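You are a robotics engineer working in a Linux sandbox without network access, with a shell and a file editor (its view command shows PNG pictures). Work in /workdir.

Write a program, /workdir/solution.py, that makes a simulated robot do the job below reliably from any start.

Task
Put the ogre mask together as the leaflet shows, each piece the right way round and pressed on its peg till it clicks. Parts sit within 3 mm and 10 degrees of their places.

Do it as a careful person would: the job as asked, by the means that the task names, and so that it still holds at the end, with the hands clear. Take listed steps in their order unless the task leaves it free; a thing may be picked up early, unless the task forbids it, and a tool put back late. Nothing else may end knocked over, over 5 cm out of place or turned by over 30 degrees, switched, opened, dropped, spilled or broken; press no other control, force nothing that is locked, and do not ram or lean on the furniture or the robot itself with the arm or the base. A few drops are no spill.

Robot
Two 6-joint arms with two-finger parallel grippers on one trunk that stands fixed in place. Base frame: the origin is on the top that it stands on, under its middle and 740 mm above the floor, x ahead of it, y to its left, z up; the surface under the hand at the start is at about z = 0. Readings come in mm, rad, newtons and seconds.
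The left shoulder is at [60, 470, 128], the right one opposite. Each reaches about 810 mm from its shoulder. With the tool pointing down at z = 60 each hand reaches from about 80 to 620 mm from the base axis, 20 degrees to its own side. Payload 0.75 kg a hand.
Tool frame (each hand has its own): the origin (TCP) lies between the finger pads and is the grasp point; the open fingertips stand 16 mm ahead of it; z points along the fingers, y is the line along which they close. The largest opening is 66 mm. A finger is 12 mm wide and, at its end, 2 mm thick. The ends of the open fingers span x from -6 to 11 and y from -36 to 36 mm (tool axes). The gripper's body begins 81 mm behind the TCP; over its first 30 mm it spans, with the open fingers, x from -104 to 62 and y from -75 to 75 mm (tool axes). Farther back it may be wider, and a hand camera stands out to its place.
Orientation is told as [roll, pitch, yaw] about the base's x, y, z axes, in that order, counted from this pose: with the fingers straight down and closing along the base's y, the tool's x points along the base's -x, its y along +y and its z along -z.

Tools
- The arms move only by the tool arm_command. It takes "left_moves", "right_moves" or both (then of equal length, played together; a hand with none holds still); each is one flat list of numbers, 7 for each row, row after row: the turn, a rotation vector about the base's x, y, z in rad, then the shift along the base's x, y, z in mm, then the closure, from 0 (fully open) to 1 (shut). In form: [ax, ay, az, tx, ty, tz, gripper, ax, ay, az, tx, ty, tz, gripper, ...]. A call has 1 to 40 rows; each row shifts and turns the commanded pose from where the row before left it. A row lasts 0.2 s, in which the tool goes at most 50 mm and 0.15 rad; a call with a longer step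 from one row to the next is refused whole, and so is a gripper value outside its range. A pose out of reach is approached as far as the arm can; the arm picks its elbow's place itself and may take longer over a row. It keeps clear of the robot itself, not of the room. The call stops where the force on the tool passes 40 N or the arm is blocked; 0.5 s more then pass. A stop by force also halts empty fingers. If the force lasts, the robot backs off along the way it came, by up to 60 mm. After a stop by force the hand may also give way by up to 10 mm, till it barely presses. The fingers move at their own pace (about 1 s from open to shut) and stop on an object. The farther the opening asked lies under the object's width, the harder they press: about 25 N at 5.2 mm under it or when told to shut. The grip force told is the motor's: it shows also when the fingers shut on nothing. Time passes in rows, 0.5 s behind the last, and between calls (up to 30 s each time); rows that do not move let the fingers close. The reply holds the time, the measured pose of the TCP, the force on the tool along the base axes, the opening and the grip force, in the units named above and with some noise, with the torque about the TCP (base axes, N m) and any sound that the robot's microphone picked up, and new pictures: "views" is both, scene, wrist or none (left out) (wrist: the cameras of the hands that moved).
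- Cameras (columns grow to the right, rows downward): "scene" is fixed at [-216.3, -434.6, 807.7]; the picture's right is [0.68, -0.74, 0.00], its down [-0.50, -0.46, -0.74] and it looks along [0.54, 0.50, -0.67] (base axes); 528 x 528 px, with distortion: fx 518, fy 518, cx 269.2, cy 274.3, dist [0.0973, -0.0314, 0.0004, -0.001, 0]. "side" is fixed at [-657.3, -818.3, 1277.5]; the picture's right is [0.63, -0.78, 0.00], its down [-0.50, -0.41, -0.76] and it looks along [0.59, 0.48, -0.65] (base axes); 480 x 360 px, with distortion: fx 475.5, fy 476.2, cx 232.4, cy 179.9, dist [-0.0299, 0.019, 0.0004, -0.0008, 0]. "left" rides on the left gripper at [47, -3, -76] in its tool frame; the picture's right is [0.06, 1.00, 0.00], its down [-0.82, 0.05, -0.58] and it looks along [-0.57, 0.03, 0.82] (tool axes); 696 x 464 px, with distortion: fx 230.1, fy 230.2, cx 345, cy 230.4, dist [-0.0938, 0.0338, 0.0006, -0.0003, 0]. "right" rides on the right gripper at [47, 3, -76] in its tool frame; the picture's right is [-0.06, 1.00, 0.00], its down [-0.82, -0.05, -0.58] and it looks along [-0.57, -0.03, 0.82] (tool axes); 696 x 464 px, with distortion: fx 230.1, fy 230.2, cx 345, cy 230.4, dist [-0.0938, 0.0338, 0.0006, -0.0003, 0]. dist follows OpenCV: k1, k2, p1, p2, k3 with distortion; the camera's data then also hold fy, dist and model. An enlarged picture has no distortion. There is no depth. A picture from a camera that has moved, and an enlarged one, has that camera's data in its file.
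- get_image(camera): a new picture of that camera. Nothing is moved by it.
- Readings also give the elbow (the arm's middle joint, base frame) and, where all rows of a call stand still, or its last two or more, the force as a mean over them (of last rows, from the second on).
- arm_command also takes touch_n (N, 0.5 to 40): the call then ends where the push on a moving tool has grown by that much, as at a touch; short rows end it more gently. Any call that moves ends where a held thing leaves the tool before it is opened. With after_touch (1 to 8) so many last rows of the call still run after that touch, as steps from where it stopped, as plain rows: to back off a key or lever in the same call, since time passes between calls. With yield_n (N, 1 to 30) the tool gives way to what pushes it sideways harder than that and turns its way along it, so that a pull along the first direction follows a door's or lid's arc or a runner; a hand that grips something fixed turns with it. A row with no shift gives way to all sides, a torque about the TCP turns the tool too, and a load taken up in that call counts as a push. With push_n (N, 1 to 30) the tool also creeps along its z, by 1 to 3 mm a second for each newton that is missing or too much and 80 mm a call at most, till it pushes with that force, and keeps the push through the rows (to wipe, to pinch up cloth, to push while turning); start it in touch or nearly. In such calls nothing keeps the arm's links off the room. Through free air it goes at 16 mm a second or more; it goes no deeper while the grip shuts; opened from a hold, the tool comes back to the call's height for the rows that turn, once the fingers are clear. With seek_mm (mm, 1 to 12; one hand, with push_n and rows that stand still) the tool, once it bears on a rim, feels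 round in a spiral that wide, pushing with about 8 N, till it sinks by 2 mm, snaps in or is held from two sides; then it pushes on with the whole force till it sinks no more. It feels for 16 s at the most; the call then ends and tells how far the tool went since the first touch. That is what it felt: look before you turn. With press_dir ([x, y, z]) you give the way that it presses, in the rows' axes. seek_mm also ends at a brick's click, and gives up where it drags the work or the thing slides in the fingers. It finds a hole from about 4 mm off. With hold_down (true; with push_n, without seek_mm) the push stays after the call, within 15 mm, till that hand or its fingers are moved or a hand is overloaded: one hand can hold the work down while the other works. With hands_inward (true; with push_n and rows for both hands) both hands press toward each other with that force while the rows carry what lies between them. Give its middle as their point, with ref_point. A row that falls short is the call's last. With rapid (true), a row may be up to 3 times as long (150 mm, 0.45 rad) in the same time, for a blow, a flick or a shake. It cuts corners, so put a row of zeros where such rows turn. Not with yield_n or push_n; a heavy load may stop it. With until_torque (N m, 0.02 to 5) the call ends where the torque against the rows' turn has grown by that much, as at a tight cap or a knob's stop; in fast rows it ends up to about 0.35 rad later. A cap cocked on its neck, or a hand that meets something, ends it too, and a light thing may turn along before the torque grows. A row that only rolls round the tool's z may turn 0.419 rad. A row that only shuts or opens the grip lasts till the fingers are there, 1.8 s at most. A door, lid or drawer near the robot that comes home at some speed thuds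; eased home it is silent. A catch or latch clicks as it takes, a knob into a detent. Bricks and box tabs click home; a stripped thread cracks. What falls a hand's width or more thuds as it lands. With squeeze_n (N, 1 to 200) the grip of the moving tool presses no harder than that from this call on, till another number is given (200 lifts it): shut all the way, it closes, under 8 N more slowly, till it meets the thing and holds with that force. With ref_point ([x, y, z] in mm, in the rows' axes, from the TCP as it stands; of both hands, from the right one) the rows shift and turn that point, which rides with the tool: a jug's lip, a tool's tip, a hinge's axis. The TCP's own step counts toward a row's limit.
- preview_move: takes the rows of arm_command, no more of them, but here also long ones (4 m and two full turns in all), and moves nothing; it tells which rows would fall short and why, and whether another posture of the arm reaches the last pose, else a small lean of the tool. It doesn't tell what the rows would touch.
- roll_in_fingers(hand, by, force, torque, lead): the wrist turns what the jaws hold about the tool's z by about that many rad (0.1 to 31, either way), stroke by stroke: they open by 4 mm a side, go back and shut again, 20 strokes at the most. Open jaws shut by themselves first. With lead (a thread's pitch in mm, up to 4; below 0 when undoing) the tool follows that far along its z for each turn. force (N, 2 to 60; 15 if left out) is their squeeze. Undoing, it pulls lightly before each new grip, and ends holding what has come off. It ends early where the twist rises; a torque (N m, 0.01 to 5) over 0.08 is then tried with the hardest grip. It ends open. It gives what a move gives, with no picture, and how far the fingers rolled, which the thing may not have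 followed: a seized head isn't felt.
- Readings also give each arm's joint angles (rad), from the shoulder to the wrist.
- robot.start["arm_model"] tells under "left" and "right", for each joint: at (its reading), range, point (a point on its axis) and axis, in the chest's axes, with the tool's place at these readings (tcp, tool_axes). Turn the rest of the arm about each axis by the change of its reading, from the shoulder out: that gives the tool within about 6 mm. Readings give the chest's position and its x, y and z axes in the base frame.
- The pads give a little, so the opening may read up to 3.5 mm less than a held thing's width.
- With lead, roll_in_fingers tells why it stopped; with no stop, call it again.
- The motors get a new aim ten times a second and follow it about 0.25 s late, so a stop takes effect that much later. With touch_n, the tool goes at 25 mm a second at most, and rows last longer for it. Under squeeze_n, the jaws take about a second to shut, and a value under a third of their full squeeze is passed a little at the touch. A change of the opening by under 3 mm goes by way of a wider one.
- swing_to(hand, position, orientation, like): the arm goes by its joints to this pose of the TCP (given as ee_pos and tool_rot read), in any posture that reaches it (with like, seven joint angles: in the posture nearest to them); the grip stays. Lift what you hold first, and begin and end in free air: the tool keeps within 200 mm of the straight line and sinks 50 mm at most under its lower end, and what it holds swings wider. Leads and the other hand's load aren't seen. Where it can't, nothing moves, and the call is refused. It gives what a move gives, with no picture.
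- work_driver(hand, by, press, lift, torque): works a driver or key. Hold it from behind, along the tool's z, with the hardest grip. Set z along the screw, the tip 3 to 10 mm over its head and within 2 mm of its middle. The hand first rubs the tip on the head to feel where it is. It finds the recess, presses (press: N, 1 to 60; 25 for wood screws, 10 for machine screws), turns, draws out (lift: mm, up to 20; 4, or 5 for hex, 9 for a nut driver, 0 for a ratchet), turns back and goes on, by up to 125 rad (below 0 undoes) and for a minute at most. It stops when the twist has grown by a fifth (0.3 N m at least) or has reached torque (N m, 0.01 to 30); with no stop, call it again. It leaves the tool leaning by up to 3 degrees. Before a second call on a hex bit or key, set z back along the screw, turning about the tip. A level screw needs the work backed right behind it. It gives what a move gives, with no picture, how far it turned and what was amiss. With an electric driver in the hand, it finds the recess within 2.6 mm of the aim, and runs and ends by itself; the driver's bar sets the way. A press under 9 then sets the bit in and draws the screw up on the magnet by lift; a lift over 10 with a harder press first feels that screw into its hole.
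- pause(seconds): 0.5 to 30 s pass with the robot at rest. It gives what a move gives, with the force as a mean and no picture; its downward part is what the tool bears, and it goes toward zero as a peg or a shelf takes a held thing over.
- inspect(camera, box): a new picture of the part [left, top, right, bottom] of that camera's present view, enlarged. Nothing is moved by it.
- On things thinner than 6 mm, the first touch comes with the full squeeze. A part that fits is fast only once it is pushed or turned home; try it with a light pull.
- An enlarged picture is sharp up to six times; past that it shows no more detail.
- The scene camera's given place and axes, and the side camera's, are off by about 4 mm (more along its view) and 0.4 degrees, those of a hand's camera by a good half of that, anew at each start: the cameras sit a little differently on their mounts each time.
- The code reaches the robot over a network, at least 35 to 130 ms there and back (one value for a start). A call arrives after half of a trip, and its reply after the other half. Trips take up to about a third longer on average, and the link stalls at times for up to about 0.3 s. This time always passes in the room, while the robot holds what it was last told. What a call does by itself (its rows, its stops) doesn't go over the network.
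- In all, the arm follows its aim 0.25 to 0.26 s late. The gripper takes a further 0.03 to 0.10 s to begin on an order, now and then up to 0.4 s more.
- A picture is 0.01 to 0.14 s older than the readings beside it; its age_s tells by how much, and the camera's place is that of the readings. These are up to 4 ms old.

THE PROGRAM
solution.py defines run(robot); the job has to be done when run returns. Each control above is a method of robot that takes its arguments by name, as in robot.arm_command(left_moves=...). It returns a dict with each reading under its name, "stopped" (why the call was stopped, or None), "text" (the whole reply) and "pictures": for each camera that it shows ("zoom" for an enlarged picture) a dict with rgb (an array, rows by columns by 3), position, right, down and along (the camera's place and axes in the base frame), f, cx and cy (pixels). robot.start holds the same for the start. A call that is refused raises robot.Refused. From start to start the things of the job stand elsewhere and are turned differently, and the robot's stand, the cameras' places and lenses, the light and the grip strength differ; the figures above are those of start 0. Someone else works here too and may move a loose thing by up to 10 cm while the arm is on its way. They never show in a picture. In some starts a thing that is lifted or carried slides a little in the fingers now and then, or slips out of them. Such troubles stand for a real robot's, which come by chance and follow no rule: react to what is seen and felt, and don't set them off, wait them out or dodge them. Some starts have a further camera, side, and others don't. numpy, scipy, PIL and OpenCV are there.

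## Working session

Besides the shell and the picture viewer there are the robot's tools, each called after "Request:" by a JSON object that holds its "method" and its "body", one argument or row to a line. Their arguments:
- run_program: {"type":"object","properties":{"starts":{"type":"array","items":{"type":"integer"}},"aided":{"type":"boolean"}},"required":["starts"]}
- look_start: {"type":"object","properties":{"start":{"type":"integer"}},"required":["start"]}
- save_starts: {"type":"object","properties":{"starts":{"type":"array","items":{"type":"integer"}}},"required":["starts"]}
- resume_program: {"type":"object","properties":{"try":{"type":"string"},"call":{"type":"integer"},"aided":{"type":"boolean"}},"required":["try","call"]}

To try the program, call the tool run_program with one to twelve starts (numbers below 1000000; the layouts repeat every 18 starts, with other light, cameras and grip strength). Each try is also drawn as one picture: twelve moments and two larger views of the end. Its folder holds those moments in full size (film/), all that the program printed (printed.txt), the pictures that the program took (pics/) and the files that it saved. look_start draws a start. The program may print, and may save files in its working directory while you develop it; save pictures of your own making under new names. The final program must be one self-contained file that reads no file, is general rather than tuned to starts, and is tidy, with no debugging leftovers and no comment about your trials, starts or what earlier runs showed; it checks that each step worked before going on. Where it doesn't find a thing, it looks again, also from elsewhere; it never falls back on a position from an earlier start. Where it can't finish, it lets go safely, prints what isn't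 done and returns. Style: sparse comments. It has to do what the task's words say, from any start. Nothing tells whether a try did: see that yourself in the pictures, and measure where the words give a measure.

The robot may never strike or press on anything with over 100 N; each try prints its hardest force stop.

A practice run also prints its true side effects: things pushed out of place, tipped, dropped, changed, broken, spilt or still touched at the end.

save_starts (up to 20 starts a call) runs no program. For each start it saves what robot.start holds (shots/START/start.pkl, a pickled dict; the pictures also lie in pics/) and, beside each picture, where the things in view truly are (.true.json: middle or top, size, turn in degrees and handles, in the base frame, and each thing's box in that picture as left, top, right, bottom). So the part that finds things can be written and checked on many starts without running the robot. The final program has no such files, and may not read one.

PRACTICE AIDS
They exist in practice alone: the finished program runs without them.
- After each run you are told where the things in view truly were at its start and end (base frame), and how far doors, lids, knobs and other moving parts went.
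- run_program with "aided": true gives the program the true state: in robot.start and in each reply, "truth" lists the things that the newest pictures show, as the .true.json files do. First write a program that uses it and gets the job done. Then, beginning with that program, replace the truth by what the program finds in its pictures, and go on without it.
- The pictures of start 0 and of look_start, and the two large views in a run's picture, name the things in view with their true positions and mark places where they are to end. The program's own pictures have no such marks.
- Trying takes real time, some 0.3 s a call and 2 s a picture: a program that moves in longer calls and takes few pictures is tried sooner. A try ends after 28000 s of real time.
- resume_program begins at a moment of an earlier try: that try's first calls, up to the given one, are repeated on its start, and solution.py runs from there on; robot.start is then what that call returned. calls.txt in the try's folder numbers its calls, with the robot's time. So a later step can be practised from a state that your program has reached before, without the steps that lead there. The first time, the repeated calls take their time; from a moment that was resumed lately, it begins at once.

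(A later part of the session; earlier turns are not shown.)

```bash
cd /workdir && cat src/i_handling.py src/j_job.py
```

```text
# ---------------------------------------------------------------- handling

def opening(name):
    return min(GRASPS[name][0] + 17, 66)


def fingers(width):
    """Points of the grip's frame that the open fingers take up, up to the height of a piece."""
    return [(x, side * (width / 2 + y), z) for side in (1, -1) for x in (-7, 7) for y, z in ((0, 0), (10, 15))]


def footprint(name, grasp):
    return carry(grasp, fingers(opening(name)))


def crowding(room):
    return (np.maximum(0, 14 - room) / 5) ** 2


def symmetries(model):
    return np.arange(0, 6.2, model.period or np.pi / 6)


def holds(name):
    """The (point, closing axis, width) by which a piece can be held however it lies."""
    model, (width, [(_, y, _, yaw), *_]) = PIECES[name], GRASPS[name]
    turns = [yaw] if model.period else np.arange(12) * np.pi / 12
    ways = [((0, y, model.wall / 2), (-np.sin(turn), np.cos(turn), 0), width) for turn in turns]
    if name == 'nose':
        ways.append(((0, -11, model.wall / 2), (1, 0, 0), 43))
    if model.period:
        ways.append(((0, y, model.top / 2), (0, 0, 1), model.top + 16 * (name == 'diadem')))
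    return [(point, side * np.array(axis), width) for point, axis, width in ways for side in (1, -1)]


class Handling(Scene):
    """Picks pieces up and puts them down. `lost` is where a piece was last known to be
    that is neither on the mask nor known to lie upright on the table."""

    def __init__(self, robot):
        super().__init__(robot)
        self.misses, self.lost = [], None

    def missed(self, arm, target):
        return sum(side == arm.side and norm(gap(m, target) * (1, 1, 1, 60, 60, 60)) < 12 for side, m in self.misses)

    def pick_effort(self, arm, name, place, grasp, obstacles):
        room = obstacles.query(carry(place, footprint(name, grasp))[:, :2])[0].min()
        return arm.effort(place @ grasp) + crowding(room) + 2 * self.missed(arm, place @ grasp)

    def mounting_grasps(self, name, seat):
        """The (effort, grasp) with which the right hand could bring a piece to its seat."""
        turns = (0, np.pi) if PIECES[name].period else (0, np.pi, 0.45, np.pi - 0.45, -0.45, np.pi + 0.45)
        turns = (0,) if name == 'moustache' else turns  # its socket has to be on the camera's side
        grasps = [flat(x, y, z, yaw + turn) for x, y, z, yaw in GRASPS[name][1] for turn in turns]
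        options = [(self.arms['right'].effort(self.mask.place() @ seat @ grasp), grasp) for grasp in grasps]
        return sorted([option for option in options if option[0] < np.inf], key=lambda option: option[0])

    def plan_mounting(self, name, place, grasps, obstacles):
        """The least effort with which the right hand picks a piece up for mounting, the turn
        by which the piece's frame is to be taken, and the grasp."""
        arm, model = self.arms['right'], PIECES[name]
        return cheapest((effort + self.pick_effort(arm, name, place @ flat(0, 0, 0, turn), grasp, obstacles), turn, grasp)
                        for effort, grasp in grasps[:4 if model.period else 1] for turn in symmetries(model))

    def carrying_grasps(self, arm, piece, obstacles):
        """The (effort, grasp) with which a hand could move a piece, leaning if it has to."""
        width, [(_, y, z, yaw), *_] = GRASPS[piece.name]
        round_one, options = not piece.model.period, []
        for turn in np.arange(0, 6.2, np.pi / 6 if round_one else np.pi):
            for pitch in (0, 0.2, -0.2, 0.4, -0.4, 0.55, -0.55):
                for roll in (0,) if round_one else (0, 0.17, -0.17, 0.33, -0.33):
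                    height = max(min(z, 5), 2 + abs(np.sin(roll)) * (width / 2 + 4))
                    grasp = flat(0, y, height, yaw + turn) @ pose(turn=(roll, pitch, 0))
                    effort = self.pick_effort(arm, piece.name, piece.place(), grasp, obstacles)
                    options.append((effort + abs(roll) * width / 3, grasp))
        return sorted([option for option in options if option[0] < np.inf], key=lambda option: option[0])

    def free_place(self, arm, name, start, grasp, grasps, obstacles):
        """The (effort, place) at which a hand can best leave a piece for the right one."""
        model, right = PIECES[name], self.arms['right']
        xy = np.dstack(np.meshgrid(np.arange(90, 460, 12), np.arange(-330, 130, 12))).reshape(-1, 2)
        xy = xy[norm(xy - right.points[0, :2]) < 565]
        outline = np.vstack([model.rings()[0, ::6], footprint(name, grasp), footprint(name, grasps[0][1])])
        options = []
        for turn in (0, -0.5, 0.5, -1.1, 1.1):
            turned = flat(0, 0, 0, yaw_of(start) + turn)
            points = carry(turned, outline) * (1, 1, 0) + np.c_[xy, 0 * xy[:, 0]][:, None]
            room = np.minimum(obstacles.query(points[..., :2])[0], clearance(points) - 25).min(1)
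            wrist = np.c_[xy, np.full(len(xy), HOVER + 12)] + carry(turned @ grasp, (0, 0, WRIST))
            stretch = norm(wrist - arm.points[1])
            cost = (crowding(room - 12) + 0.5 * abs(turn) + norm(xy - start[:2, 3]) / 400
                    + np.maximum(0, np.maximum(stretch - 20, norm(xy - right.points[0, :2])) - 540) / 25
                    + np.maximum(0, 150 - norm(xy)) / 40 + 100 * (stretch > 592) + 100 * (room < 4))
            for i in np.argsort(cost)[:8:4]:
                place = flat(*xy[i], 0) @ turned
                effort = cost[i] + arm.effort(place @ grasp)
                if effort < 100:
                    options.append((effort + min(self.plan_mounting(name, place, grasps, obstacles)[0], 50), place))
        return cheapest(options, (np.inf, None))

    def take(self, arm, name, place, width):
        """Shuts the fingers on a piece."""
        hold = inv(arm.grip()) @ place
        arm.set_width(0)
        check(arm.width > 6 and abs(arm.width - width[0]) < width[1], 'the fingers missed the %s' % name)
        arm.held, arm.hold, self.lost = name, hold, place[:2, 3]
        self.misses.pop()

    def pick(self, arm, piece, grasp):
        width = GRASPS[piece.name][0]
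        self.misses.append((arm.side, piece.place() @ grasp))
        self.travel(arm, lifted(piece.place() @ grasp, HOVER))
        arm.set_width(opening(piece.name))
        self.see_piece(arm, piece, True)
        arm.go(lifted(piece.place() @ grasp, 27), 15)
        self.see_piece(arm, piece, False)
        check(arm.descend(piece.place() @ grasp, 1.2) < 3, 'the fingers came down on something')
        piece.unsettle(5)
        self.take(arm, piece.name, piece.place(), (width, 2 + 0.15 * width))
        self.loose.remove(piece)
        arm.hold = pose((0, -(arm.hold @ grasp)[1, 3], 0)) @ arm.hold
        arm.go(lifted(arm.grip(), 25), 15)
        check(arm.see_held(), 'the %s sits oddly in the fingers' % piece.name)

    def put_down(self, arm, place):
        self.travel(arm, lifted(place, 25) @ inv(arm.hold))
        seen = arm.see_held()
        height = arm.descend(lifted(place, -1), 3, 1.5)
        name, place = arm.held, arm.grip() @ arm.hold
        self.lost = place[:2, 3]
        if seen and height < 7 and tilt_of(place) < 0.2:
            self.loose.append(Thing(self.belief, name, flat(*self.lost, 0, yaw_of(place)), 5))
            self.lost = None
        arm.let_go(arm.width + 13)
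        arm.go(lifted(arm.grip(), 45), 15)

    def set_aside(self, arm):
        """Leaves the held piece, as it hangs, at a free place within the right hand's reach."""
        grip = arm.grip() if tilt_of(arm.grip()) < 0.6 else flat(*arm.grip()[:3, 3], yaw_of(arm.grip()))
        foot = carry(grip @ arm.hold, PIECES[arm.held].rings())[..., 2].min()
        across = flat(0, 0, 5, GRASPS[arm.held][1][0][3])
        level = flat(*(grip @ arm.hold)[:2, 3], foot, yaw_of(grip) - yaw_of(across))
        _, place = self.free_place(arm, arm.held, level, inv(level) @ grip, [(0, across)], self.obstacles())
        check(place is not None, 'there is no room to put the %s down' % arm.held)
        self.put_down(arm, place @ inv(level) @ grip @ arm.hold)

    def bring_near(self, piece, grasps):
        """Moves a piece to where the right hand can take it well; False if there is no such way."""
        obstacles = self.obstacles(piece)
        for arm in self.arms.values():
            best = np.inf, None, None
            for effort, grasp in self.carrying_grasps(arm, piece, obstacles)[:8]:
                if effort + 2.5 < best[0]:
                    further, place = self.free_place(arm, piece.name, piece.place(), grasp, grasps, obstacles)
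                    best = cheapest([best, (effort + further, grasp, place)])
            if best[0] < np.inf:
                self.pick(arm, piece, best[1])
                self.put_down(arm, best[2])
                check(self.lost is None, 'the %s did not come down flat' % piece.name)
                return True
        return False

    def fetch(self, name, seat):
        """Ends with a piece of this kind in the right hand, and gives the grasp."""
        grasps = self.mounting_grasps(name, seat)
        check(grasps, 'the peg for the %s is out of reach' % name)
        pieces = sorted([piece for piece in self.loose if piece.name == name], key=lambda piece: piece.place()[1, 3])
        effort, turn, grasp, piece = cheapest(
            (*self.plan_mounting(name, piece.place(), grasps, self.obstacles(piece)), piece) for piece in pieces)
        if effort > 5 and self.bring_near(piece, grasps):
            piece = self.loose[-1]
            effort, turn, grasp = self.plan_mounting(name, piece.place(), grasps, self.obstacles(piece))
        check(effort < np.inf, 'the %s is out of reach' % name)
        self.belief.x[piece.slots[2]] += turn
        self.pick(self.arms['right'], piece, grasp)
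        return grasp

    def stray_grips(self, arm, name, place):
        """The (effort, grip's pose, width) with which a hand could take a piece that lies anyhow."""
        on_table, options = self.obstacles(), []
        beside = self.obstacles(level=carry(place, (0, 0, PIECES[name].wall / 2))[2] - 4)
        for point, axis, width in holds(name):
            x, y, z = place[:3, :3] @ axis
            roll = np.clip(z, -0.25, 0.25)
            for pitch in (0, 0.3, -0.3, -0.55, 0.68) * bool(abs(z) < 0.75):
                grip = flat(*carry(place, point), np.arctan2(-x, y)) @ pose(turn=(roll, 0, 0))
                grip = grip @ pose(turn=(0, pitch, 0)) @ pose((0, 0, -4))
                tips = carry(grip, fingers(width + 12))
                grip = lifted(grip, max(0, 2 - tips[:, 2].min()))
                hand = carry(grip, HAND_SHAPE)
                if on_table.query(hand[hand[:, 2] < 70, :2])[0].min(initial=99) > 20:
                    effort = arm.effort(grip, HOVER, 0) + crowding(beside.query(tips[:, :2])[0].min())
                    options.append((effort + 25 * abs(z - roll) + 3 * self.missed(arm, grip), grip, width))
        return [option for option in options if option[0] < np.inf]

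    def righting(self, name, place, grip, width):
        """The (effort, grip's pose) at which the right hand lets go so that the piece falls on
        its base. If the hand can't lean that far, it only lays the piece ready for a leaning grasp."""
        model, hold = PIECES[name], inv(grip) @ place
        edge = (model.outline @ unit(-hold[2, :2])).max()
        lean = max(min(tilt_of(hold), 0.6), tilt_of(hold) + 0.2 - np.arctan2(edge, 0.45 * model.top))
        if lean < 1.7:
            options = [(lean, pose(turn=(lean, 0, 0)) @ flat(0, 0, 0, np.arctan2(*hold[:2, 2])))]
        else:
            turned = [flat(0, 0, 0, yaw - yaw_of(grip)) @ pose(-grip[:3, 3]) @ grip for yaw in (1.57, -1.57)]
            options = [(40 + 10 * (m @ hold)[1, 2], m) for m in turned]
        results = []
        for effort, m in options:
            touching = -carry(m @ hold, model.rings())[..., 2].min()
            height = max(touching, 10 - carry(m, HAND_SHAPE)[:, 2].min(), 2 - carry(m, fingers(width + 12))[:, 2].min())
            m = pose((320, min(-380, self.mask.place()[1, 3] - 240), height)) @ m
            results.append((effort + (height - touching) / 15 + self.arms['right'].effort(m, HOVER, -10) / 4, m))
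        return cheapest(results)

    def move_stray(self, arm, name, place):
        """One move toward getting a fallen piece upright: the left hand brings it near, the right turns it."""
        options = self.stray_grips(arm, name, place)
        if arm.side == 'right':
            plans = [self.righting(name, place, grip, width) for _, grip, width in options]
            options = [(effort + further, grip, width, end) for (effort, grip, width), (further, end) in zip(options, plans)]
        effort, grip, width, *end = cheapest(options, (np.inf, None, None))
        check(effort < np.inf, 'the fallen %s is out of reach' % name)
        self.misses.append((arm.side, grip))
        self.travel(arm, lifted(grip, 45))
        arm.set_width(width + 12)
        arm.go(lifted(grip, 22), 15)
        check(arm.descend(grip, 1.5) < 6, 'the fingers came down on something')
        self.take(arm, name, place, (width, 20))
        arm.go(lifted(arm.grip(), 30), 15)
        if not end:
            return self.set_aside(arm)
        self.travel(arm, lifted(end[0], 25))
        arm.descend(end[0] @ arm.hold, 4, 2)
        self.lost = end[0][:2, 3]
        arm.let_go(width + 12)
        arm.go(lifted(arm.grip() @ pose((0, 0, 35)), 10), 15)

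    def retrieve(self, name, seat):
        """Finds a lost piece and lays it upright on the table, unless it sits on its peg: True then."""
        for _ in range(6):
            near, self.lost = self.lost, None
            arm, place = self.find_stray(name, near)
            offset = inv(self.mask.place() @ seat) @ place
            if norm(offset[:2, 3]) < 3.5 and offset[2, 3] < 6 and tilt_of(offset) < 0.2:
                return True
            if tilt_of(place) < 0.15 and place[2, 3] < 4:
                self.loose.append(Thing(self.belief, name, flat(*place[:2, 3], 0, yaw_of(place)), 5))
                return False
            self.lost = place[:2, 3]
            self.move_stray(arm, name, place)
            if self.lost is None:
                return False
        raise Setback('the %s cannot be laid upright' % name)


# ---------------------------------------------------------------- the job

class Job(Handling):
    """The left hand brings far pieces within the right hand's reach; that one mounts them."""

    def __init__(self, robot):
        super().__init__(robot)
        self.troubles, self.unheard = (Setback, robot.Refused, np.linalg.LinAlgError), 0

    def see_both(self, arm):
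        """Measures the held piece and the mask in one picture; False if the mask has gone."""
        aside = np.clip(0.5 * (inv(arm.grip()) @ self.mask.place())[1, 3], -35, 35)
        view = arm.picture(carry(arm.grip(), [(-75, aside - 60, -20), (75, aside + 60, -20), (-75, aside + 60, -20)]))
        check(arm.see_held(view), 'the %s sits oddly in the fingers' % arm.held)
        return self.see_mask(arm, view)

    def line_up(self, arm, seat, grasp):
        """Brings the held piece just above its peg."""
        goal = lambda height: lifted(self.mask.place() @ seat, height)
        for _ in range(4):
            slid = twist(arm.hold @ grasp)
            check(abs(slid[0]) < 6 and abs(slid[2]) < 4 and norm(slid[3:5]) < 0.24, 'the piece has slid in the fingers')
            if abs(arm.error(goal(25))[:3] / (6, 6, 18)).max() > 1:
                self.travel(arm, goal(45) @ inv(arm.hold))
                if not self.see_both(arm):
                    self.find_mask()
                    continue
                arm.go(goal(24) @ inv(arm.hold), 15)
            arm.descend(goal(PEG_HEIGHT + 5), 1.2, 1.5)
            if not self.see_both(arm):
                self.find_mask()
            elif norm(arm.error(goal(PEG_HEIGHT + 5))[:3]) < 5:
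                return
        raise Setback('the piece cannot be brought over its peg')

    def latched(self):
        """How many pieces have clicked home and not come loose again."""
        return sum(arm.snaps - arm.pops for arm in self.arms.values()) + self.unheard

    def slip_on(self, arm, name, seat, grasp):
        """Ends with the held piece on its peg."""
        before = self.latched()
        for shift in [(0, 0), (0, 0), (0, 0), (0.9, 0), (-0.9, 0), (0, 0.9), (0, -0.9)]:
            self.line_up(arm, seat, grasp)
            target = self.mask.place() @ seat @ pose((*shift, 0))
            arm.descend(lifted(target, PEG_HEIGHT + 2.5), 1.0)
            arm.push(target, 4.9 if name in CRAMPED or inv(arm.hold)[2, 3] < 1.2 else -3)
            self.mask.unsettle(1.5)
            if self.latched() > before:
                return
            if self.see_both(arm):
                error = arm.error(self.mask.place() @ seat)
                if norm(error[:2]) < 2 and -error[2] < 5.8:
                    return
            arm.go(lifted(arm.grip(), 8 + max(0, 8 + arm.error(target)[2])), 10)
            if self.latched() > before:
                arm.descend(target, 3)
                return
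        raise Setback('the %s does not go on its peg' % name)

    def press(self, arm, name, seat):
        """Presses a piece that sits on its peg with the shut fingertips."""
        top = PIECES[name].height(np.zeros((1, 1, 2)))[0, 0]
        if name == 'diadem':
            top += PIECES['jewel'].top if len(self.mounted) == len(STEPS) else PEG_HEIGHT
        point = (0, {'moustache': -2, 'diadem': 3}.get(name, 0), top)
        spot = lambda turn: self.mask.place() @ seat @ flat(*point, turn)
        now = yaw_of(inv(self.mask.place() @ seat) @ arm.grip())
        turn = min(now + np.arange(-3, 4) * np.pi / 4, key=lambda turn: arm.effort(spot(turn)) + 2 * abs(turn - now))
        self.travel(arm, lifted(spot(turn), 30))
        arm.set_width(0)
        check(self.see_mask(arm, arm.picture()), 'the mask is not where it was')
        arm.descend(lifted(spot(turn), 5), 1.0, 1.5)
        arm.push(spot(turn), -4)
        self.mask.unsettle(2)
        arm.go(lifted(arm.grip(), 45), 15)

    def offset(self, arm, view, entry):
        """How far a mounted piece in a picture is shifted and turned from its seat; None if it isn't seen."""
        name, seat = entry
        mask = inv(arm.eye()) @ self.mask.place()
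        hidden = arm.cover(view) | self.cover_mounted(view, mask, entry)
        lean = 0.003 if name == 'jewel' else 0.05
        fit = fit_model(PIECES[name], view, mask @ seat, hidden, [3, 3, 2, lean, lean, 0.15], FINE)
        return twist(inv(mask @ seat) @ fit.place) if fit.share > 0.5 and fit.count > 15 else None

    def look_at_seat(self, arm, entry):
        view = arm.picture(carry(self.mask.place() @ entry[1], oval(0, 0, 70, n=8) @ np.eye(2, 3)))
        if not self.see_mask(arm, view):
            self.find_mask()
            view = arm.picture(carry(self.mask.place(), MASK.corners()))
        return self.offset(arm, view, entry)

    def secure(self):
        """Presses till no click is missing. A neighbour that has come loose goes first."""
        newest, *near = sorted(self.mounted, key=lambda entry: norm(entry[1][:3, 3] - self.mounted[-1][1][:3, 3]))[:4]
        for spare, entries in ((1, near), (0, [newest, newest] + near)):
            for name, seat in entries:
                if self.latched() + spare < len(self.mounted):
                    self.press(self.arms['right'], name, seat)
        self.unheard += len(self.mounted) - self.latched()

    def mount(self, name, seat, grasp):
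        arm = self.arms['right']
        self.slip_on(arm, name, seat, grasp)
        self.lost = (self.mask.place() @ seat)[:2, 3]
        arm.let_go(arm.width + 3.5)
        arm.go(lifted(arm.grip(), 50), 12)
        offset = self.look_at_seat(arm, (name, seat))
        check(offset is not None or self.latched() > len(self.mounted), 'the %s has come off' % name)
        self.mounted.append((name, seat if offset is None else seat @ flat(0, 0, 0, offset[5])))
        self.lost = None

    def recover(self):
        """Ends with both hands empty and raised."""
        for arm in self.arms.values():
            if arm.held and arm.width > 6 and self.latched() <= len(self.mounted):
                self.set_aside(arm)
            elif arm.held:
                self.lost = arm.grip()[:2, 3]
            if arm.grip()[2, 3] < 75 or arm.held:
                arm.let_go(max(arm.width + 4, 66 * (1 - arm.closure)))
                arm.drive(arm.rise(arm.grip(), 85), 15)

    def persist(self, work, tries):
        """Does a piece of work, beginning again after a setback. Gives the last trouble, if any."""
        trouble = None
        for _ in range(tries):
            try:
                if trouble:
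                    self.recover()
                return work()
            except self.troubles as setback:
                trouble = setback
        return trouble

    def prepare(self):
        self.calibrate()
        names = [name for name, _ in STEPS]
        self.survey(lambda: all(self.count(name) >= names.count(name) for name in PIECES))

    def do_step(self, name, seat):
        self.survey(lambda: self.lost is not None or self.count(name))
        if (self.lost is not None or not self.count(name)) and self.retrieve(name, seat):
            self.mounted.append((name, seat))
        else:
            self.mount(name, seat, self.fetch(name, seat))

    def finish(self):
        for arm in self.arms.values():
            self.park(arm)


def run(robot):
    job = Job(robot)
    trouble = job.persist(job.prepare, 3)
    for name, socket in STEPS:
        trouble = trouble or job.persist(lambda: job.do_step(name, pose(socket)), 8) or job.persist(job.secure, 3)
    job.persist(job.recover, 2)
    job.persist(job.finish, 3)
    if trouble:
        print('Not done: %s (%s).' % (', '.join(name for name, _ in STEPS[len(job.mounted):]), trouble))
    else:
        print('The mask is put together.')
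```

```bash
cd /workdir && cat src/d_vision.py; cat dev.py trace.py mk.sh build.sh ed.py
```

```text
# ---------------------------------------------------------------- vision

FINE = [(1.1, 5), (0.7, 4), (0.45, 3)]


class View:
    """One picture; `read` is its camera's pose by the arm's readings."""

    def __init__(self, picture):
        self.rgb = np.asarray(picture['rgb'], np.float32)
        self.f, self.fy = picture['f'], picture.get('fy', picture['f'])
        self.centre = np.array([picture['cx'], picture['cy']])
        self.dist = picture.get('dist', np.zeros(5))
        axes = np.array([picture['right'], picture['down'], picture['along']]).T
        self.read = pose(picture['position'], Rotation.from_matrix(axes).as_rotvec())
        self.size = np.array(self.rgb.shape[1::-1])
        self.blurs = {}

    def blurred(self, pixels):
        level = round(3 * np.log2(max(pixels, 0.4)))
        if level not in self.blurs:
            self.blurs[level] = cv2.GaussianBlur(self.rgb, (0, 0), 2 ** (level / 3))
        return self.blurs[level]

    def pixel(self, points):
        """Where points given in the camera's frame show."""
        xy = np.clip(points[..., :2] / np.maximum(points[..., 2:], 1e-3), -3, 3)
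        x, y = xy[..., 0], xy[..., 1]
        r2 = x * x + y * y
        k1, k2, p1, p2 = self.dist[:4]
        gain = 1 + k1 * r2 + k2 * r2 * r2
        u = x * gain + 2 * p1 * x * y + p2 * (r2 + 2 * x * x)
        v = y * gain + p1 * (r2 + 2 * y * y) + 2 * p2 * x * y
        return np.stack([u * self.f, v * self.fy], -1) + self.centre

    def shows(self, uv, margin=1):
        return ((uv >= margin) & (uv <= self.size - 1 - margin)).all(-1)

    def blank(self):
        return np.zeros(self.rgb.shape[:2], np.uint8)

    def cover(self, image, points):
        """Marks the convex hull of points given in the camera's frame."""
        points = points[points[:, 2] > 5]
        if len(points) > 2:
            fill(image, cv2.convexHull(self.pixel(points).astype(np.float32))[:, 0], 255)

    def cover_piece(self, image, model, place):
        rings = self.pixel(carry(place, model.rings()))
        ribs = rings[:, ::3].swapaxes(0, 1)
        for patch in [*rings, *np.hstack([ribs, np.roll(ribs, 1, 0)[:, ::-1]])]:
            fill(image, patch, 255)

    def rectify(self, plane, xs, ys):
        """The picture on a grid of a plane whose pose in the camera's frame is given."""
        x, y = np.meshgrid(xs, ys)
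        uv = self.pixel(carry(plane, np.dstack([x, y, 0 * x])))
        return lookup(self.rgb, uv), uv


def silhouette(model, view, place):
    """The points of a body that bound its image, and the ways outward from them."""
    rings = model.rings()
    eye = inv(place)[:3, 3]
    tangent = np.c_[model.outward[:, ::-1] * (-1, 1), np.zeros(len(model.rim))]
    outward = unit(np.cross(tangent, eye - rings[1]))
    rings, outward = np.hstack([rings, rings]), np.vstack([outward, -outward])
    points = rings[np.argmax((rings * outward).sum(-1), 0), np.arange(len(outward))]
    body = view.blank()
    view.cover_piece(body, model, place)
    free = lookup(body, view.pixel(carry(place, points + 1.0 * outward))[None])[0] < 128
    return points[free], outward[free]


def scan(view, place, lines, hidden, step):
    """The picture's colours along lines of the model, and which lines are in full view."""
    seen = carry(place, lines)
    uv = view.pixel(seen)
    core = uv[:, lines.shape[1] // 2 - 4:lines.shape[1] // 2 + 5]
    clear = view.shows(core).all(1) & (lookup(hidden, core).max(1) == 0)
    blur = 0.6 * step * view.f / max(np.median(seen[..., 2]), 20)
    return lookup(view.blurred(blur), np.clip(uv, 0, view.size - 1)), clear


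def peak(score, curve, quality):
    """Where along each line the score is best, refined on `curve`, and the quality there."""
    reach = score.shape[1] // 2
    best = (score * (1 - 0.3 * np.linspace(-1, 1, 2 * reach + 1) ** 2)).argmax(1)
    rows, inner = np.arange(len(score)), np.clip(best, 1, 2 * reach - 1)
    a, b, c = (curve[rows, inner + i] for i in (-1, 0, 1))
    shift = inner - reach + np.clip(0.5 * (a - c) / np.minimum(a - 2 * b + c, -1e-6), -1, 1)
    return shift, np.where(best == inner, np.clip(quality[rows, best], 0, 1), 0)


def find_marks(model, view, place, hidden, step, reach):
    """Looks for the painted edges along their normals. Gives the model's points, their
    normals, how far along these they were seen, and how well they matched."""
    offsets = np.arange(-5 - reach, 6 + reach)[:, None] * step
    xy = model.edges[:, None, :2] + offsets[reach:-reach] * model.edges[:, None, 2:]
    wanted = model.paint(xy, 0.8 * step)
    wanted -= wanted.mean(1, keepdims=True)
    contrast = norm(wanted.reshape(len(wanted), -1))
    core = model.surface(xy)
    normals = (core[:, 7] - core[:, 3]) / (4 * step)
    normals[:, 2] = np.clip(normals[:, 2], -1, 1)
    values, clear = scan(view, place, core[:, 5, None] + offsets * normals[:, None], hidden, step)
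    windows = np.lib.stride_tricks.sliding_window_view(values, 11, 1)
    windows = windows - windows.mean(-1, keepdims=True)
    product = np.einsum('nscw,nwc->ns', windows, wanted) / (contrast[:, None] + 1)
    match = product / np.sqrt((windows ** 2).sum((-1, -2)) + 150)
    shift, quality = peak(product * abs(match), product, (match - 0.45) / 0.3)
    return np.c_[core[:, 5], normals, shift * step, quality][clear & (contrast > 25)]


def find_outline(model, view, place, hidden, step, reach):
    """The same for the silhouette, where the body's colour gives way to what is behind it."""
    points, outward = silhouette(model, view, place)
    offsets = np.arange(-3 - reach, 4 + reach)[:, None] * step
    values, clear = scan(view, place, points[:, None] + offsets * outward[:, None], hidden, step)
    hue, own = tone(values, 0.8), tone(model.colour, 0.8)
    inner = hue[clear, :reach + 2].reshape(-1, 3)
    inner = inner[norm(inner - own) < 0.32]
    behind = hue[:, -3:].mean(1, keepdims=True) - (np.median(inner, 0) if len(inner) > 10 else own)
    windows = np.lib.stride_tricks.sliding_window_view((hue * unit(behind)).sum(-1), 7, 1)
    rise = windows @ (-0.25, -0.35, -0.4, 0, 0.4, 0.35, 0.25)
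    shift, quality = peak(rise, rise, (rise / (norm(behind) + 0.1) - 0.15) / 0.2)
    return np.c_[points, outward, shift * step, quality][clear]


def find_fingers(width, view, place, hidden, step, reach):
    """The same for the edges of the open fingers, which are darker than the table."""
    points, outward = [], []
    for side in (1, -1):
        corners = np.array([(-7.5, 10.4, 15), (-4.9, 2, 0), (-4.9, 0, 0), (4.9, 0, 0), (7.5, 0, 15)])
        corners = (corners + (0, width / 2, 0)) * (1, side, 1)
        for a, b in zip(corners, corners[1:]):
            along = a + (b - a) * np.linspace(0.15, 0.85, int(norm(b - a)))[:, None]
            points.append(along)
            outward.append(unit(np.cross(b - a, inv(place)[:3, 3] - along)) * side)
    points, outward = np.vstack(points), np.vstack(outward)
    offsets = np.arange(-2 - reach, 3 + reach)[:, None] * step
    values, clear = scan(view, place, points[:, None] + offsets * outward[:, None], hidden, step)
    windows = np.lib.stride_tricks.sliding_window_view(values[..., 0], 5, 1)
    rise = windows @ (-1, -1, 0, 1, 1)
    clean = rise / (windows.sum(-1) + 20)
    shift, quality = peak(rise * abs(clean), rise, (clean - 0.1) / 0.1)
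    return np.c_[points, outward, shift * step, quality][clear]


def find_edges(model, view, group, seat, hidden, step, reach):
    """Edge points in the group's frame, the planes through the camera in which they
    were seen, and their quality. A number for a model means the fingers, opened so far."""
    place = group @ seat
    eye = inv(place)[:3, 3]
    if isinstance(model, Model):
        face = model if model is MASK or eye[2] > 0 else model.underside
        ways = [(find_marks, face)] * bool(face.marks and abs(unit(eye)[2]) > 0.3)
        ways += [(find_outline, model)] * (model is not MASK)
    else:
        ways = [(find_fingers, model)]
    found = np.vstack([np.zeros((0, 8))] + [way(body, view, place, hidden, step, reach) for way, body in ways])
    points, normals = found[:, :3], found[:, 3:6]
    seen = carry(place, points + found[:, 6:7] * normals)
    up = (0, 0, 1) if isinstance(model, Model) else eye - points
    planes = unit(np.cross(seen, np.cross(normals, up) @ place[:3, :3].T))
    return np.c_[carry(seat, points), planes, found[:, 7]]


class Fit:
    """A model's pose in the camera's frame (`place`), the share of its visible edges
    that agree with it, and how firmly the picture fixes it (`firmness`, 6 x 6)."""

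    def __init__(self, place, share=0.0, count=0, firmness=None):
        self.place, self.share, self.count = place, share, count
        self.firmness = np.zeros((6, 6)) if firmness is None else firmness


def fit_bodies(bodies, view, guess, slack, steps):
    """Refines the pose of a rigid group of (model, its pose in the group, hidden pixels).
    `slack` is how far the guess may be off along and about the group's axes."""
    stiffness = np.diag(1 / np.array(slack, float) ** 2)
    place = guess
    for step, reach in steps:
        found = np.vstack([find_edges(model, view, place, seat, hidden, step, reach) for model, seat, hidden in bodies])
        if len(found) < 8:
            return Fit(guess)
        points, planes, quality = found[:, :3], found[:, 3:6], found[:, 6]
        for tolerance in np.array([4, 3, 2, 1.5, 1, 1]) * step:
            across = planes @ place[:3, :3]
            error = (carry(place, points) * planes).sum(1)
            slope = np.hstack([across, np.cross(points, across)])
            weight = quality / (1 + (error / tolerance) ** 2) ** 2 / (3 * step) ** 2
            firmness = slope.T @ (slope * weight[:, None])
            pull = slope.T @ (weight * error) + stiffness @ twist(inv(guess) @ place)
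            change = -np.linalg.solve(firmness + stiffness, pull)
            place = place @ pose(change[:3], change[3:])
    agree = quality * (abs(error) < 1.5 * step)
    return Fit(place, agree.mean(), agree.sum(), firmness)


def fit_model(model, view, guess, hidden, slack, steps):
    return fit_bodies([(model, np.eye(4), hidden)], view, guess, slack, steps)


def fit_all_round(model, looks, place):
    """Refines a pose in several (view, camera's pose, hidden pixels). Gives the mean share too."""
    for slack in (4, 2.5, 1):
        fits = [fit_model(model, view, inv(eye) @ place, hidden, [slack] * 3 + [slack / 25] * 3, FINE)
                for view, eye, hidden in looks]
        change = np.mean([twist(inv(place) @ look[1] @ fit.place) for look, fit in zip(looks, fits)], 0)
        place = place @ pose(change[:3], change[3:])
    return np.mean([fit.share for fit in fits]), place


def search_poses(model, field, corner, cell):
    """The unlike poses, the best first, in which a body lies within the positive part of a field."""
    middle = model.corners().mean(0)
    points = model.rings()[[0, 1, 5, 8], ::max(1, len(model.rim) // 32)].reshape(-1, 3) - middle
    points -= 0.8 * unit(points)
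    chance = np.random.default_rng(0)
    turns = Rotation.random(300, chance)
    shifts = np.tile(corner + cell * np.argwhere(field > 0.6 * field.max()).mean(0), (300, 1))
    for stride, kept in zip(np.geomspace(8, 0.6, 24), np.geomspace(300, 24, 24).astype(int)):
        tries = 2400 // len(shifts)
        each = np.repeat(np.arange(len(shifts)), tries)
        steps = chance.normal(0, 0.6 * stride, (len(each), 6)) * (np.arange(len(each)) % tries > 0)[:, None]
        turns, shifts = Rotation.from_rotvec(steps[:, 3:] / 22) * turns[each], shifts[each] + steps[:, :3]
        cells = (turns.as_matrix() @ points.T + (shifts - corner)[..., None]).swapaxes(0, 1) / cell
        scores = map_coordinates(gaussian_filter(field, 0.3 * stride / cell), cells, order=1, cval=-1).mean(1)
        best = scores.reshape(-1, tries).argmax(1) + tries * np.arange(len(each) // tries)
        best = best[np.argsort(-scores[best])[:kept]]
        turns, shifts = turns[best], shifts[best]
    poses = []
    for turn, shift in zip(turns.as_rotvec(), shifts):
        for flip in (0, np.pi):
            place = pose(shift, turn) @ pose(turn=(0, flip, 0)) @ pose(-middle)
            axes = slice(2 if model.period == 0 else 1, 3)
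            if all(norm((place - other)[:3, axes].T).max() > 0.45 for other in poses):
                poses.append(place)
    return poses


class Plan:
    """A picture laid flat on a level plane, in colours scaled to those of the models.
    `eye` is the camera's pose; `box` is (x0, x1, y0, y1); `cell` is the grid's step."""

    def __init__(self, view, eye, hidden, box, z, cell):
        self.eye, self.z, self.cell = eye, z, cell
        self.corner = np.array([box[0], box[2]], float)
        xs, ys = np.arange(box[0], box[1], cell / 2), np.arange(box[2], box[3], cell / 2)
        rgb, uv = view.rectify(inv(eye) @ flat(-cell / 4, -cell / 4, z), xs, ys)
        size = len(xs) // 2, len(ys) // 2
        shrink = lambda image: cv2.resize(image[:2 * size[1], :2 * size[0]], size, interpolation=cv2.INTER_AREA)
        self.known = shrink((view.shows(uv) & (lookup(hidden, uv) == 0)).astype(np.float32)) > 0.99
        rgb = shrink(rgb) + 1
        ratio = np.log(rgb / wood_colour(view, hidden))
        light = ratio.mean(-1)
        wood = (self.known & (norm(ratio - light[..., None]) < 0.13) & (abs(light) < 0.7)).astype(np.float32)
        spread = lambda image: cv2.GaussianBlur(image, (0, 0), 20 / cell)
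        local = np.exp(spread(ratio * wood[..., None]) / (spread(wood) + 0.01)[..., None])
        self.rgb = (np.exp(ratio) / local * WOOD).astype(np.float32)
        self.excess = np.where(self.known[..., None], tone(self.rgb) - tone(WOOD), 0).astype(np.float32)

    def picture_of(self, model, at, yaw):
        """How a model standing at `at` would differ from the bare table, and its outskirts."""
        n = int((model.radius + 12) / self.cell)
        grid = np.dstack(np.meshgrid(*[np.arange(-n, n + 1.0) * self.cell] * 2))
        lean = (at - self.eye[:2, 3]) / (self.eye[2, 3] - self.z)
        back = flat(0, 0, 0, yaw)[:2, :2]
        image = np.zeros(grid.shape[:2] + (3,), np.float32) + tone(WOOD)
        if model is MASK:
            return tone(MASK.paint(grid @ back, 1.0) + 0.0) - tone(WOOD), norm(grid) < model.radius + 5
        body = np.zeros(grid.shape[:2], bool)
        for z in np.linspace(0, (model.wall + model.top) / 2, 5):
            xy = (grid - lean * (z - self.z)) @ back
            inside = lookup(model.depth, model.texel(xy)) > 0
            image[inside] = tone(0.7 * np.array(model.colour))
            body |= inside
        image[inside] = tone(model.paint(xy, 0.5 * self.cell))[inside]
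        outskirts = cv2.distanceTransform(np.uint8(~body), cv2.DIST_L2, 3) * self.cell < 6
        return cv2.GaussianBlur(image, (0, 0), 0.6) - tone(WOOD), outskirts

    def match(self, model, at, reach, yaws):
        """The best (score, x, y, yaw) near `at`; the score is the share of the picture explained."""
        n = int((model.radius + 12) / self.cell)
        k = int(reach / self.cell)
        centre = np.round((at - self.corner) / self.cell)
        patch, known = (cv2.warpAffine(image, np.c_[np.eye(2), n + k - centre], (2 * (n + k) + 1,) * 2)
                        for image in (self.excess, np.float32(self.known)))
        power = (patch ** 2).sum(-1)

        def trial(yaw):
            image, outskirts = self.picture_of(model, at, yaw)
            image = np.float32(image * outskirts[..., None])
            weight = (image ** 2).sum(-1)
            shared = cv2.matchTemplate(patch, image, cv2.TM_CCORR)
            own = 0.8 * cv2.matchTemplate(known, weight, cv2.TM_CCORR) + 0.2 * weight.sum()
            there = cv2.matchTemplate(power, np.float32(outskirts), cv2.TM_CCORR)
            gain = np.clip(shared / own, 0.6, 1.3)
            explained = (2 * gain * shared - gain ** 2 * own) / np.maximum(there, 0.3 * weight.sum())
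            _, score, _, spot = cv2.minMaxLoc(explained)
            return (score, *(self.corner + (centre + spot - k) * self.cell), yaw)

        best = max(map(trial, yaws))
        if len(yaws) > 1:
            best = max(best, *(trial(best[3] + (yaws[1] - yaws[0]) * part) for part in (-0.35, 0.35)))
        return best

    def blobs(self):
        """The (middle, reach, colours) of each small thing that stands out from the table."""
        stands_out = cv2.GaussianBlur(norm(self.excess), (0, 0), 2.5 / self.cell) > 0.15
        count, labels, stats, middles = cv2.connectedComponentsWithStats(np.uint8(stands_out))
        return [(self.corner + middles[i] * self.cell, stats[i, 2:4].max() * self.cell / 2, self.excess[labels == i])
                for i in range(1, count) if 200 < stats[i, 4] * self.cell ** 2 < 11000]

    def identify(self, middle, reach, colours):
        """The (score, x, y, yaw, name) of the pieces that a blob may be, the best first."""
        def likeness(name):
            own = tone(PIECES[name].colour) - tone(WOOD)
            return np.exp(-((colours - own) ** 2).sum(-1) / (0.5 * own @ own)).sum()

        found = []
        for name in {'eye', *sorted(PIECES, key=likeness)[-2:]}:
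            model = PIECES[name]
            for turn in np.arange(0, model.period - 0.1, np.pi) if model.period else [0]:
                yaws = turn + np.arange(12 if model.period else 1) * np.pi / 12
                found.append((*self.match(model, middle, max(14, reach - 10), yaws), name))
        return sorted(found, reverse=True)


def tone(rgb, discount=0.6):
    """Colour on a scale in which shade counts for less than hue."""
    value = np.log(np.asarray(rgb, np.float32) + 50 * (1.1 - discount))
    return value - discount * value.mean(-1, keepdims=True)


def wood_colour(view, hidden):
    """The table's colour: the commonest tan in the picture."""
    rgb = view.rgb[::4, ::4][hidden[::4, ::4] == 0] + 1
    warmth, tint = np.log(rgb[:, 0] / rgb[:, 2]), np.log(rgb[:, 1] ** 2 / rgb[:, 0] / rgb[:, 2])
    tan = rgb[(warmth > 0.2) & (warmth < 1) & (tint > 0.07) & (tint < 0.5) & (rgb[:, 1] > 55)]
    return np.median(tan, 0) if len(tan) > 50 else np.array(WOOD, float)


def finger_cover(view, grip, width):
    """The pixels that the fingers may hide; `grip` is the grip's pose in the camera's frame."""
    hidden = view.blank()
    for side in (1, -1):
        for section in ([(-5.4, 5.4, 0, 2.3), (-14, 14, 50, 33)], [(-12, 30, 42, 90), (-12, 30, 72, 90)]):
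            corners = [(x, side * (width / 2 + y), z) for x0, x1, z, thick in section
                       for x in (x0, x1) for y in (-0.3, thick)]
            view.cover(hidden, carry(grip, corners))
    return hidden


def peg_cover(view, mask):
    """The pixels behind the pegs; `mask` is the mask's pose in the camera's frame."""
    hidden = view.blank()
    for peg, foot in [(peg, oblong(0, 0, 7.1, 3.5)) for peg in FLAT_PEGS] + [(EYE_PEG, oval(0, 0, 5.2, n=12))]:
        solid = np.vstack([np.c_[foot * size, np.full(len(foot), z)] for size, z in ((1, 0), (0.8, PEG_HEIGHT))])
        for side in (1, -1):
            view.cover(hidden, carry(mask, (solid + peg) * (side, 1, 1)))
    return hidden


def mask_cover(view, mask):
    hidden = view.blank()
    for outline, top in ((MASK.outline, 0), (oblong(0, 10, 109, 40), EAR_LEVEL)):
        view.cover(hidden, carry(mask, np.vstack([np.c_[outline, np.full(len(outline), z)] for z in (top, -FACE_Z)])))
    return widen(hidden, 3)


def evidence(view, wood, colours, mask, hidden):
    """From -1 to 1, how much more each pixel looks like these colours than like the table or the mask."""
    hue, skin = tone(view.blurred(0.7) * WOOD / wood), view.blank()
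    fill(skin, view.pixel(carry(mask, 0.95 * MASK.skin @ np.eye(2, 3))), 255)
    own, table, face, hair = (np.min([norm(hue - tone(colour)) for colour in set(group)], 0)
                              for group in (colours, [WOOD], [RED, PALE], [RED, BLACK, WOOD]))
    behind = np.where(skin, face, np.where(mask_cover(view, mask), hair, table))
    return np.float32(np.clip((behind - own) / 0.15, -1, 1) * (hidden == 0))


def widen(image, pixels):
    return cv2.dilate(image, np.ones((2 * pixels + 1,) * 2, np.uint8))


import pickle, time
class Logged:
    def __init__(s, robot):
        s.r = robot; s.start = robot.start; s.Refused = robot.Refused; s.log = []; s.tag = ''; s.keep('start', {}, robot.start)
    def keep(s, name, kw, r):
        d = {k: v for k, v in r.items() if k != 'pictures'}
        d['pictures'] = {c: {**{a: b for a, b in p.items() if a != 'rgb'}, 'jpg': cv2.imencode('.jpg', p['rgb'], [1, 95, cv2.IMWRITE_JPEG_SAMPLING_FACTOR, cv2.IMWRITE_JPEG_SAMPLING_FACTOR_444])[1]} for c, p in r.get('pictures', {}).items()}
        d['tag'] = s.tag; d['call'] = name; d['kw'] = kw; s.log.append(d); return r
    def __getattr__(s, name):
        return lambda **kw: s.keep(name, kw, getattr(s.r, name)(**kw))
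    def save(s): pickle.dump(s.log, open('log.pkl', 'wb'))
np.set_printoptions(precision=2, suppress=True, linewidth=200)
NM = {'carved nose': 'nose', 'round eye': 'eye', 'gilt diadem': 'diadem', 'fanged mouth': 'mouth', 'brow jewel': 'jewel', 'ogre mask': 'mask'}
import traceback
OUT=[]; DEPTH=[0]; ROB=[None]; N=[0]; LASTFIT=[None]
def fmt(x):
    if isinstance(x,np.ndarray) and x.shape==(4,4): return f'<{x[0,3]:.1f} {x[1,3]:.1f} {x[2,3]:.1f} | '+' '.join(f'{v:.1f}' for v in np.degrees(np.r_[lean_of(x)[:2],yaw_of(x)]))+'>'
    if isinstance(x,Arm): return x.side[0].upper()
    if isinstance(x,Thing): return x.name+fmt(x.place())
    if isinstance(x,Fit): return f'fit({x.share:.2f},{x.count:.0f})'
    if isinstance(x,(View,Job,cKDTree)) or callable(x): return ''
    if isinstance(x,(float,np.floating)): return f'{x:.2f}'
    if isinstance(x,np.ndarray): return str(x.round(2))
    if isinstance(x,(tuple,list)): return '('+' '.join(fmt(v) for v in x[:4])+')'
    return str(x)
def note(s): OUT.append(f'{len(ROB[0].log):4d} '+' '*DEPTH[0]+s)
def traced(cls,name,after=None,enter=False):
    f=getattr(cls,name)
    def g(*a,**k):
        head=name+' '+' '.join(s for s in map(fmt,a) if s); n=len(ROB[0].log)
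        if enter: note('> '+head); DEPTH[0]+=1
        try: r=f(*a,**k)
        except Setback as e:
            if enter: DEPTH[0]-=1
            note(f'!! {name}: {e}'); raise
        if enter: DEPTH[0]-=1
        if not enter or after: note(('< '+name if enter else head)+f' -> {fmt(r)} [{len(ROB[0].log)-n}] '+(after(*a) if after else ''))
        return r
    setattr(cls,name,g)
def overlay(view,model,place,im,col):
    if not isinstance(model,Model): return
    P=[model.surface(model.edges[None,:,:2])[0]] if len(model.edges) else []
    if model is not MASK: P.append(silhouette(model,view,place)[0])
    for u in view.pixel(carry(place,np.vstack(P))):
        if view.shows(u): cv2.circle(im,tuple(np.round(u*16).astype(int)),12,col,-1,cv2.LINE_AA,4)
_fit=fit_bodies
def fit_bodies(bodies,view,guess,slack,steps):
    f=_fit(bodies,view,guess,slack,steps); LASTFIT[0]=f
    ROB[0].log[view.index].setdefault('fits',[]).append(([(next((n for n,m in PIECES.items() if m is b[0]),'mask' if b[0] is MASK else None),b[1]) for b in bodies],guess,f.place,f.share,f.count))
    return f
_init=View.__init__
def init(s,p): _init(s,p); s.index=len(ROB[0].log)-1
View.__init__=init
lf=lambda *a: fmt(LASTFIT[0])
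for n in ('fetch','mount','bring_near','pick','put_down','recover','press','calibrate','find_mask','look_round'): traced(Job,n,enter=True)
traced(Job,'search_mask',lambda s,*a: lf()+fmt(s.mask)); traced(Job,'see_mask',lambda s,*a: lf()+fmt(s.mask))
traced(Job,'see_piece',lambda s,a,p,r: lf()+fmt(p)); traced(Job,'spot_pieces',lambda s,*a:' '.join(f'{p.name[:4]}({p.place()[0,3]:.0f},{p.place()[1,3]:.0f})' for p in s.loose))
traced(Job,'offset',lambda s,a,v,e: lf()+fmt(inv(s.mask.place()@e[1])@a.eye()@LASTFIT[0].place))
traced(Arm,'push',lambda a,t,f: f'snaps {a.snaps} free {a.free_load:.1f} '+fmt(inv(t)@a.grip()@a.hold))
traced(Job,'see_both',lambda s,a: a.held+' rel '+fmt(inv(s.mask.place()@pose(STEPS[len(s.mounted)][1]))@a.grip()@a.hold))
traced(Arm,'see_held',lambda a,*v: lf()+f' w {a.width} grasp '+fmt(inv(a.hold))); traced(Arm,'find_fingers',lambda a: lf()+str(a.knows_fingers))
traced(Arm,'descend',lambda a,t,*r: fmt(inv(t)@a.grip()@a.hold))
_note=Drive.note
def dn(s,r):
    _note(s,r)
    if r.get('stopped') or r.get('heard') or 'out of reach' in r.get('text',''): note(f'** {s.side} {r.get("stopped")} heard={r.get("heard")} '+' '.join(l for l in r['text'].split('\n') if 'out of reach' in l)[:200])
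Drive.note=dn
_persist=Job.persist
def persist(s,*a): JOB[0]=s; return _persist(s,*a)
Job.persist=persist; JOB=[None]
_run=run
def run(robot):
    ROB[0]=robot=Logged(robot); t0=time.process_time()
    try: _run(robot)
    except Exception: note(traceback.format_exc()); print(traceback.format_exc()[-600:])
    finally:
        robot.save(); open('trace.txt','w').write('\n'.join(OUT)+'\n')
        bad=[l.split('!!')[1].strip() for i,l in enumerate(OUT) if '!!' in l and '!!' not in OUT[i-1]]
        print(f'cpu {time.process_time()-t0:.0f}', 'mounted', len(JOB[0].mounted), 'setbacks', len(bad), [b[:70] for b in bad[:4]])
cd /workdir; cat src/[a-y]_*.py > vis.py; cat src/[a-y]_*.py dev.py ${1:-trace.py} > solution.py; python3 -c "import solution"
cd /workdir; cat src/[a-y]_*.py > vis.py
def sub(f,a,b):
    f=F.get(f,f); s=open(f).read(); assert s.count(a)==1,(f,a[:60],s.count(a)); open(f,'w').write(s.replace(a,b))
def between(f,a,b,new):
    f=F.get(f,f); s=open(f).read(); i=s.index(a); j=s.index(b,i) if b else len(s); open(f,'w').write(s[:i]+new+s[j:])
import glob
F={p[4].upper():p for p in glob.glob('src/*.py')}
```

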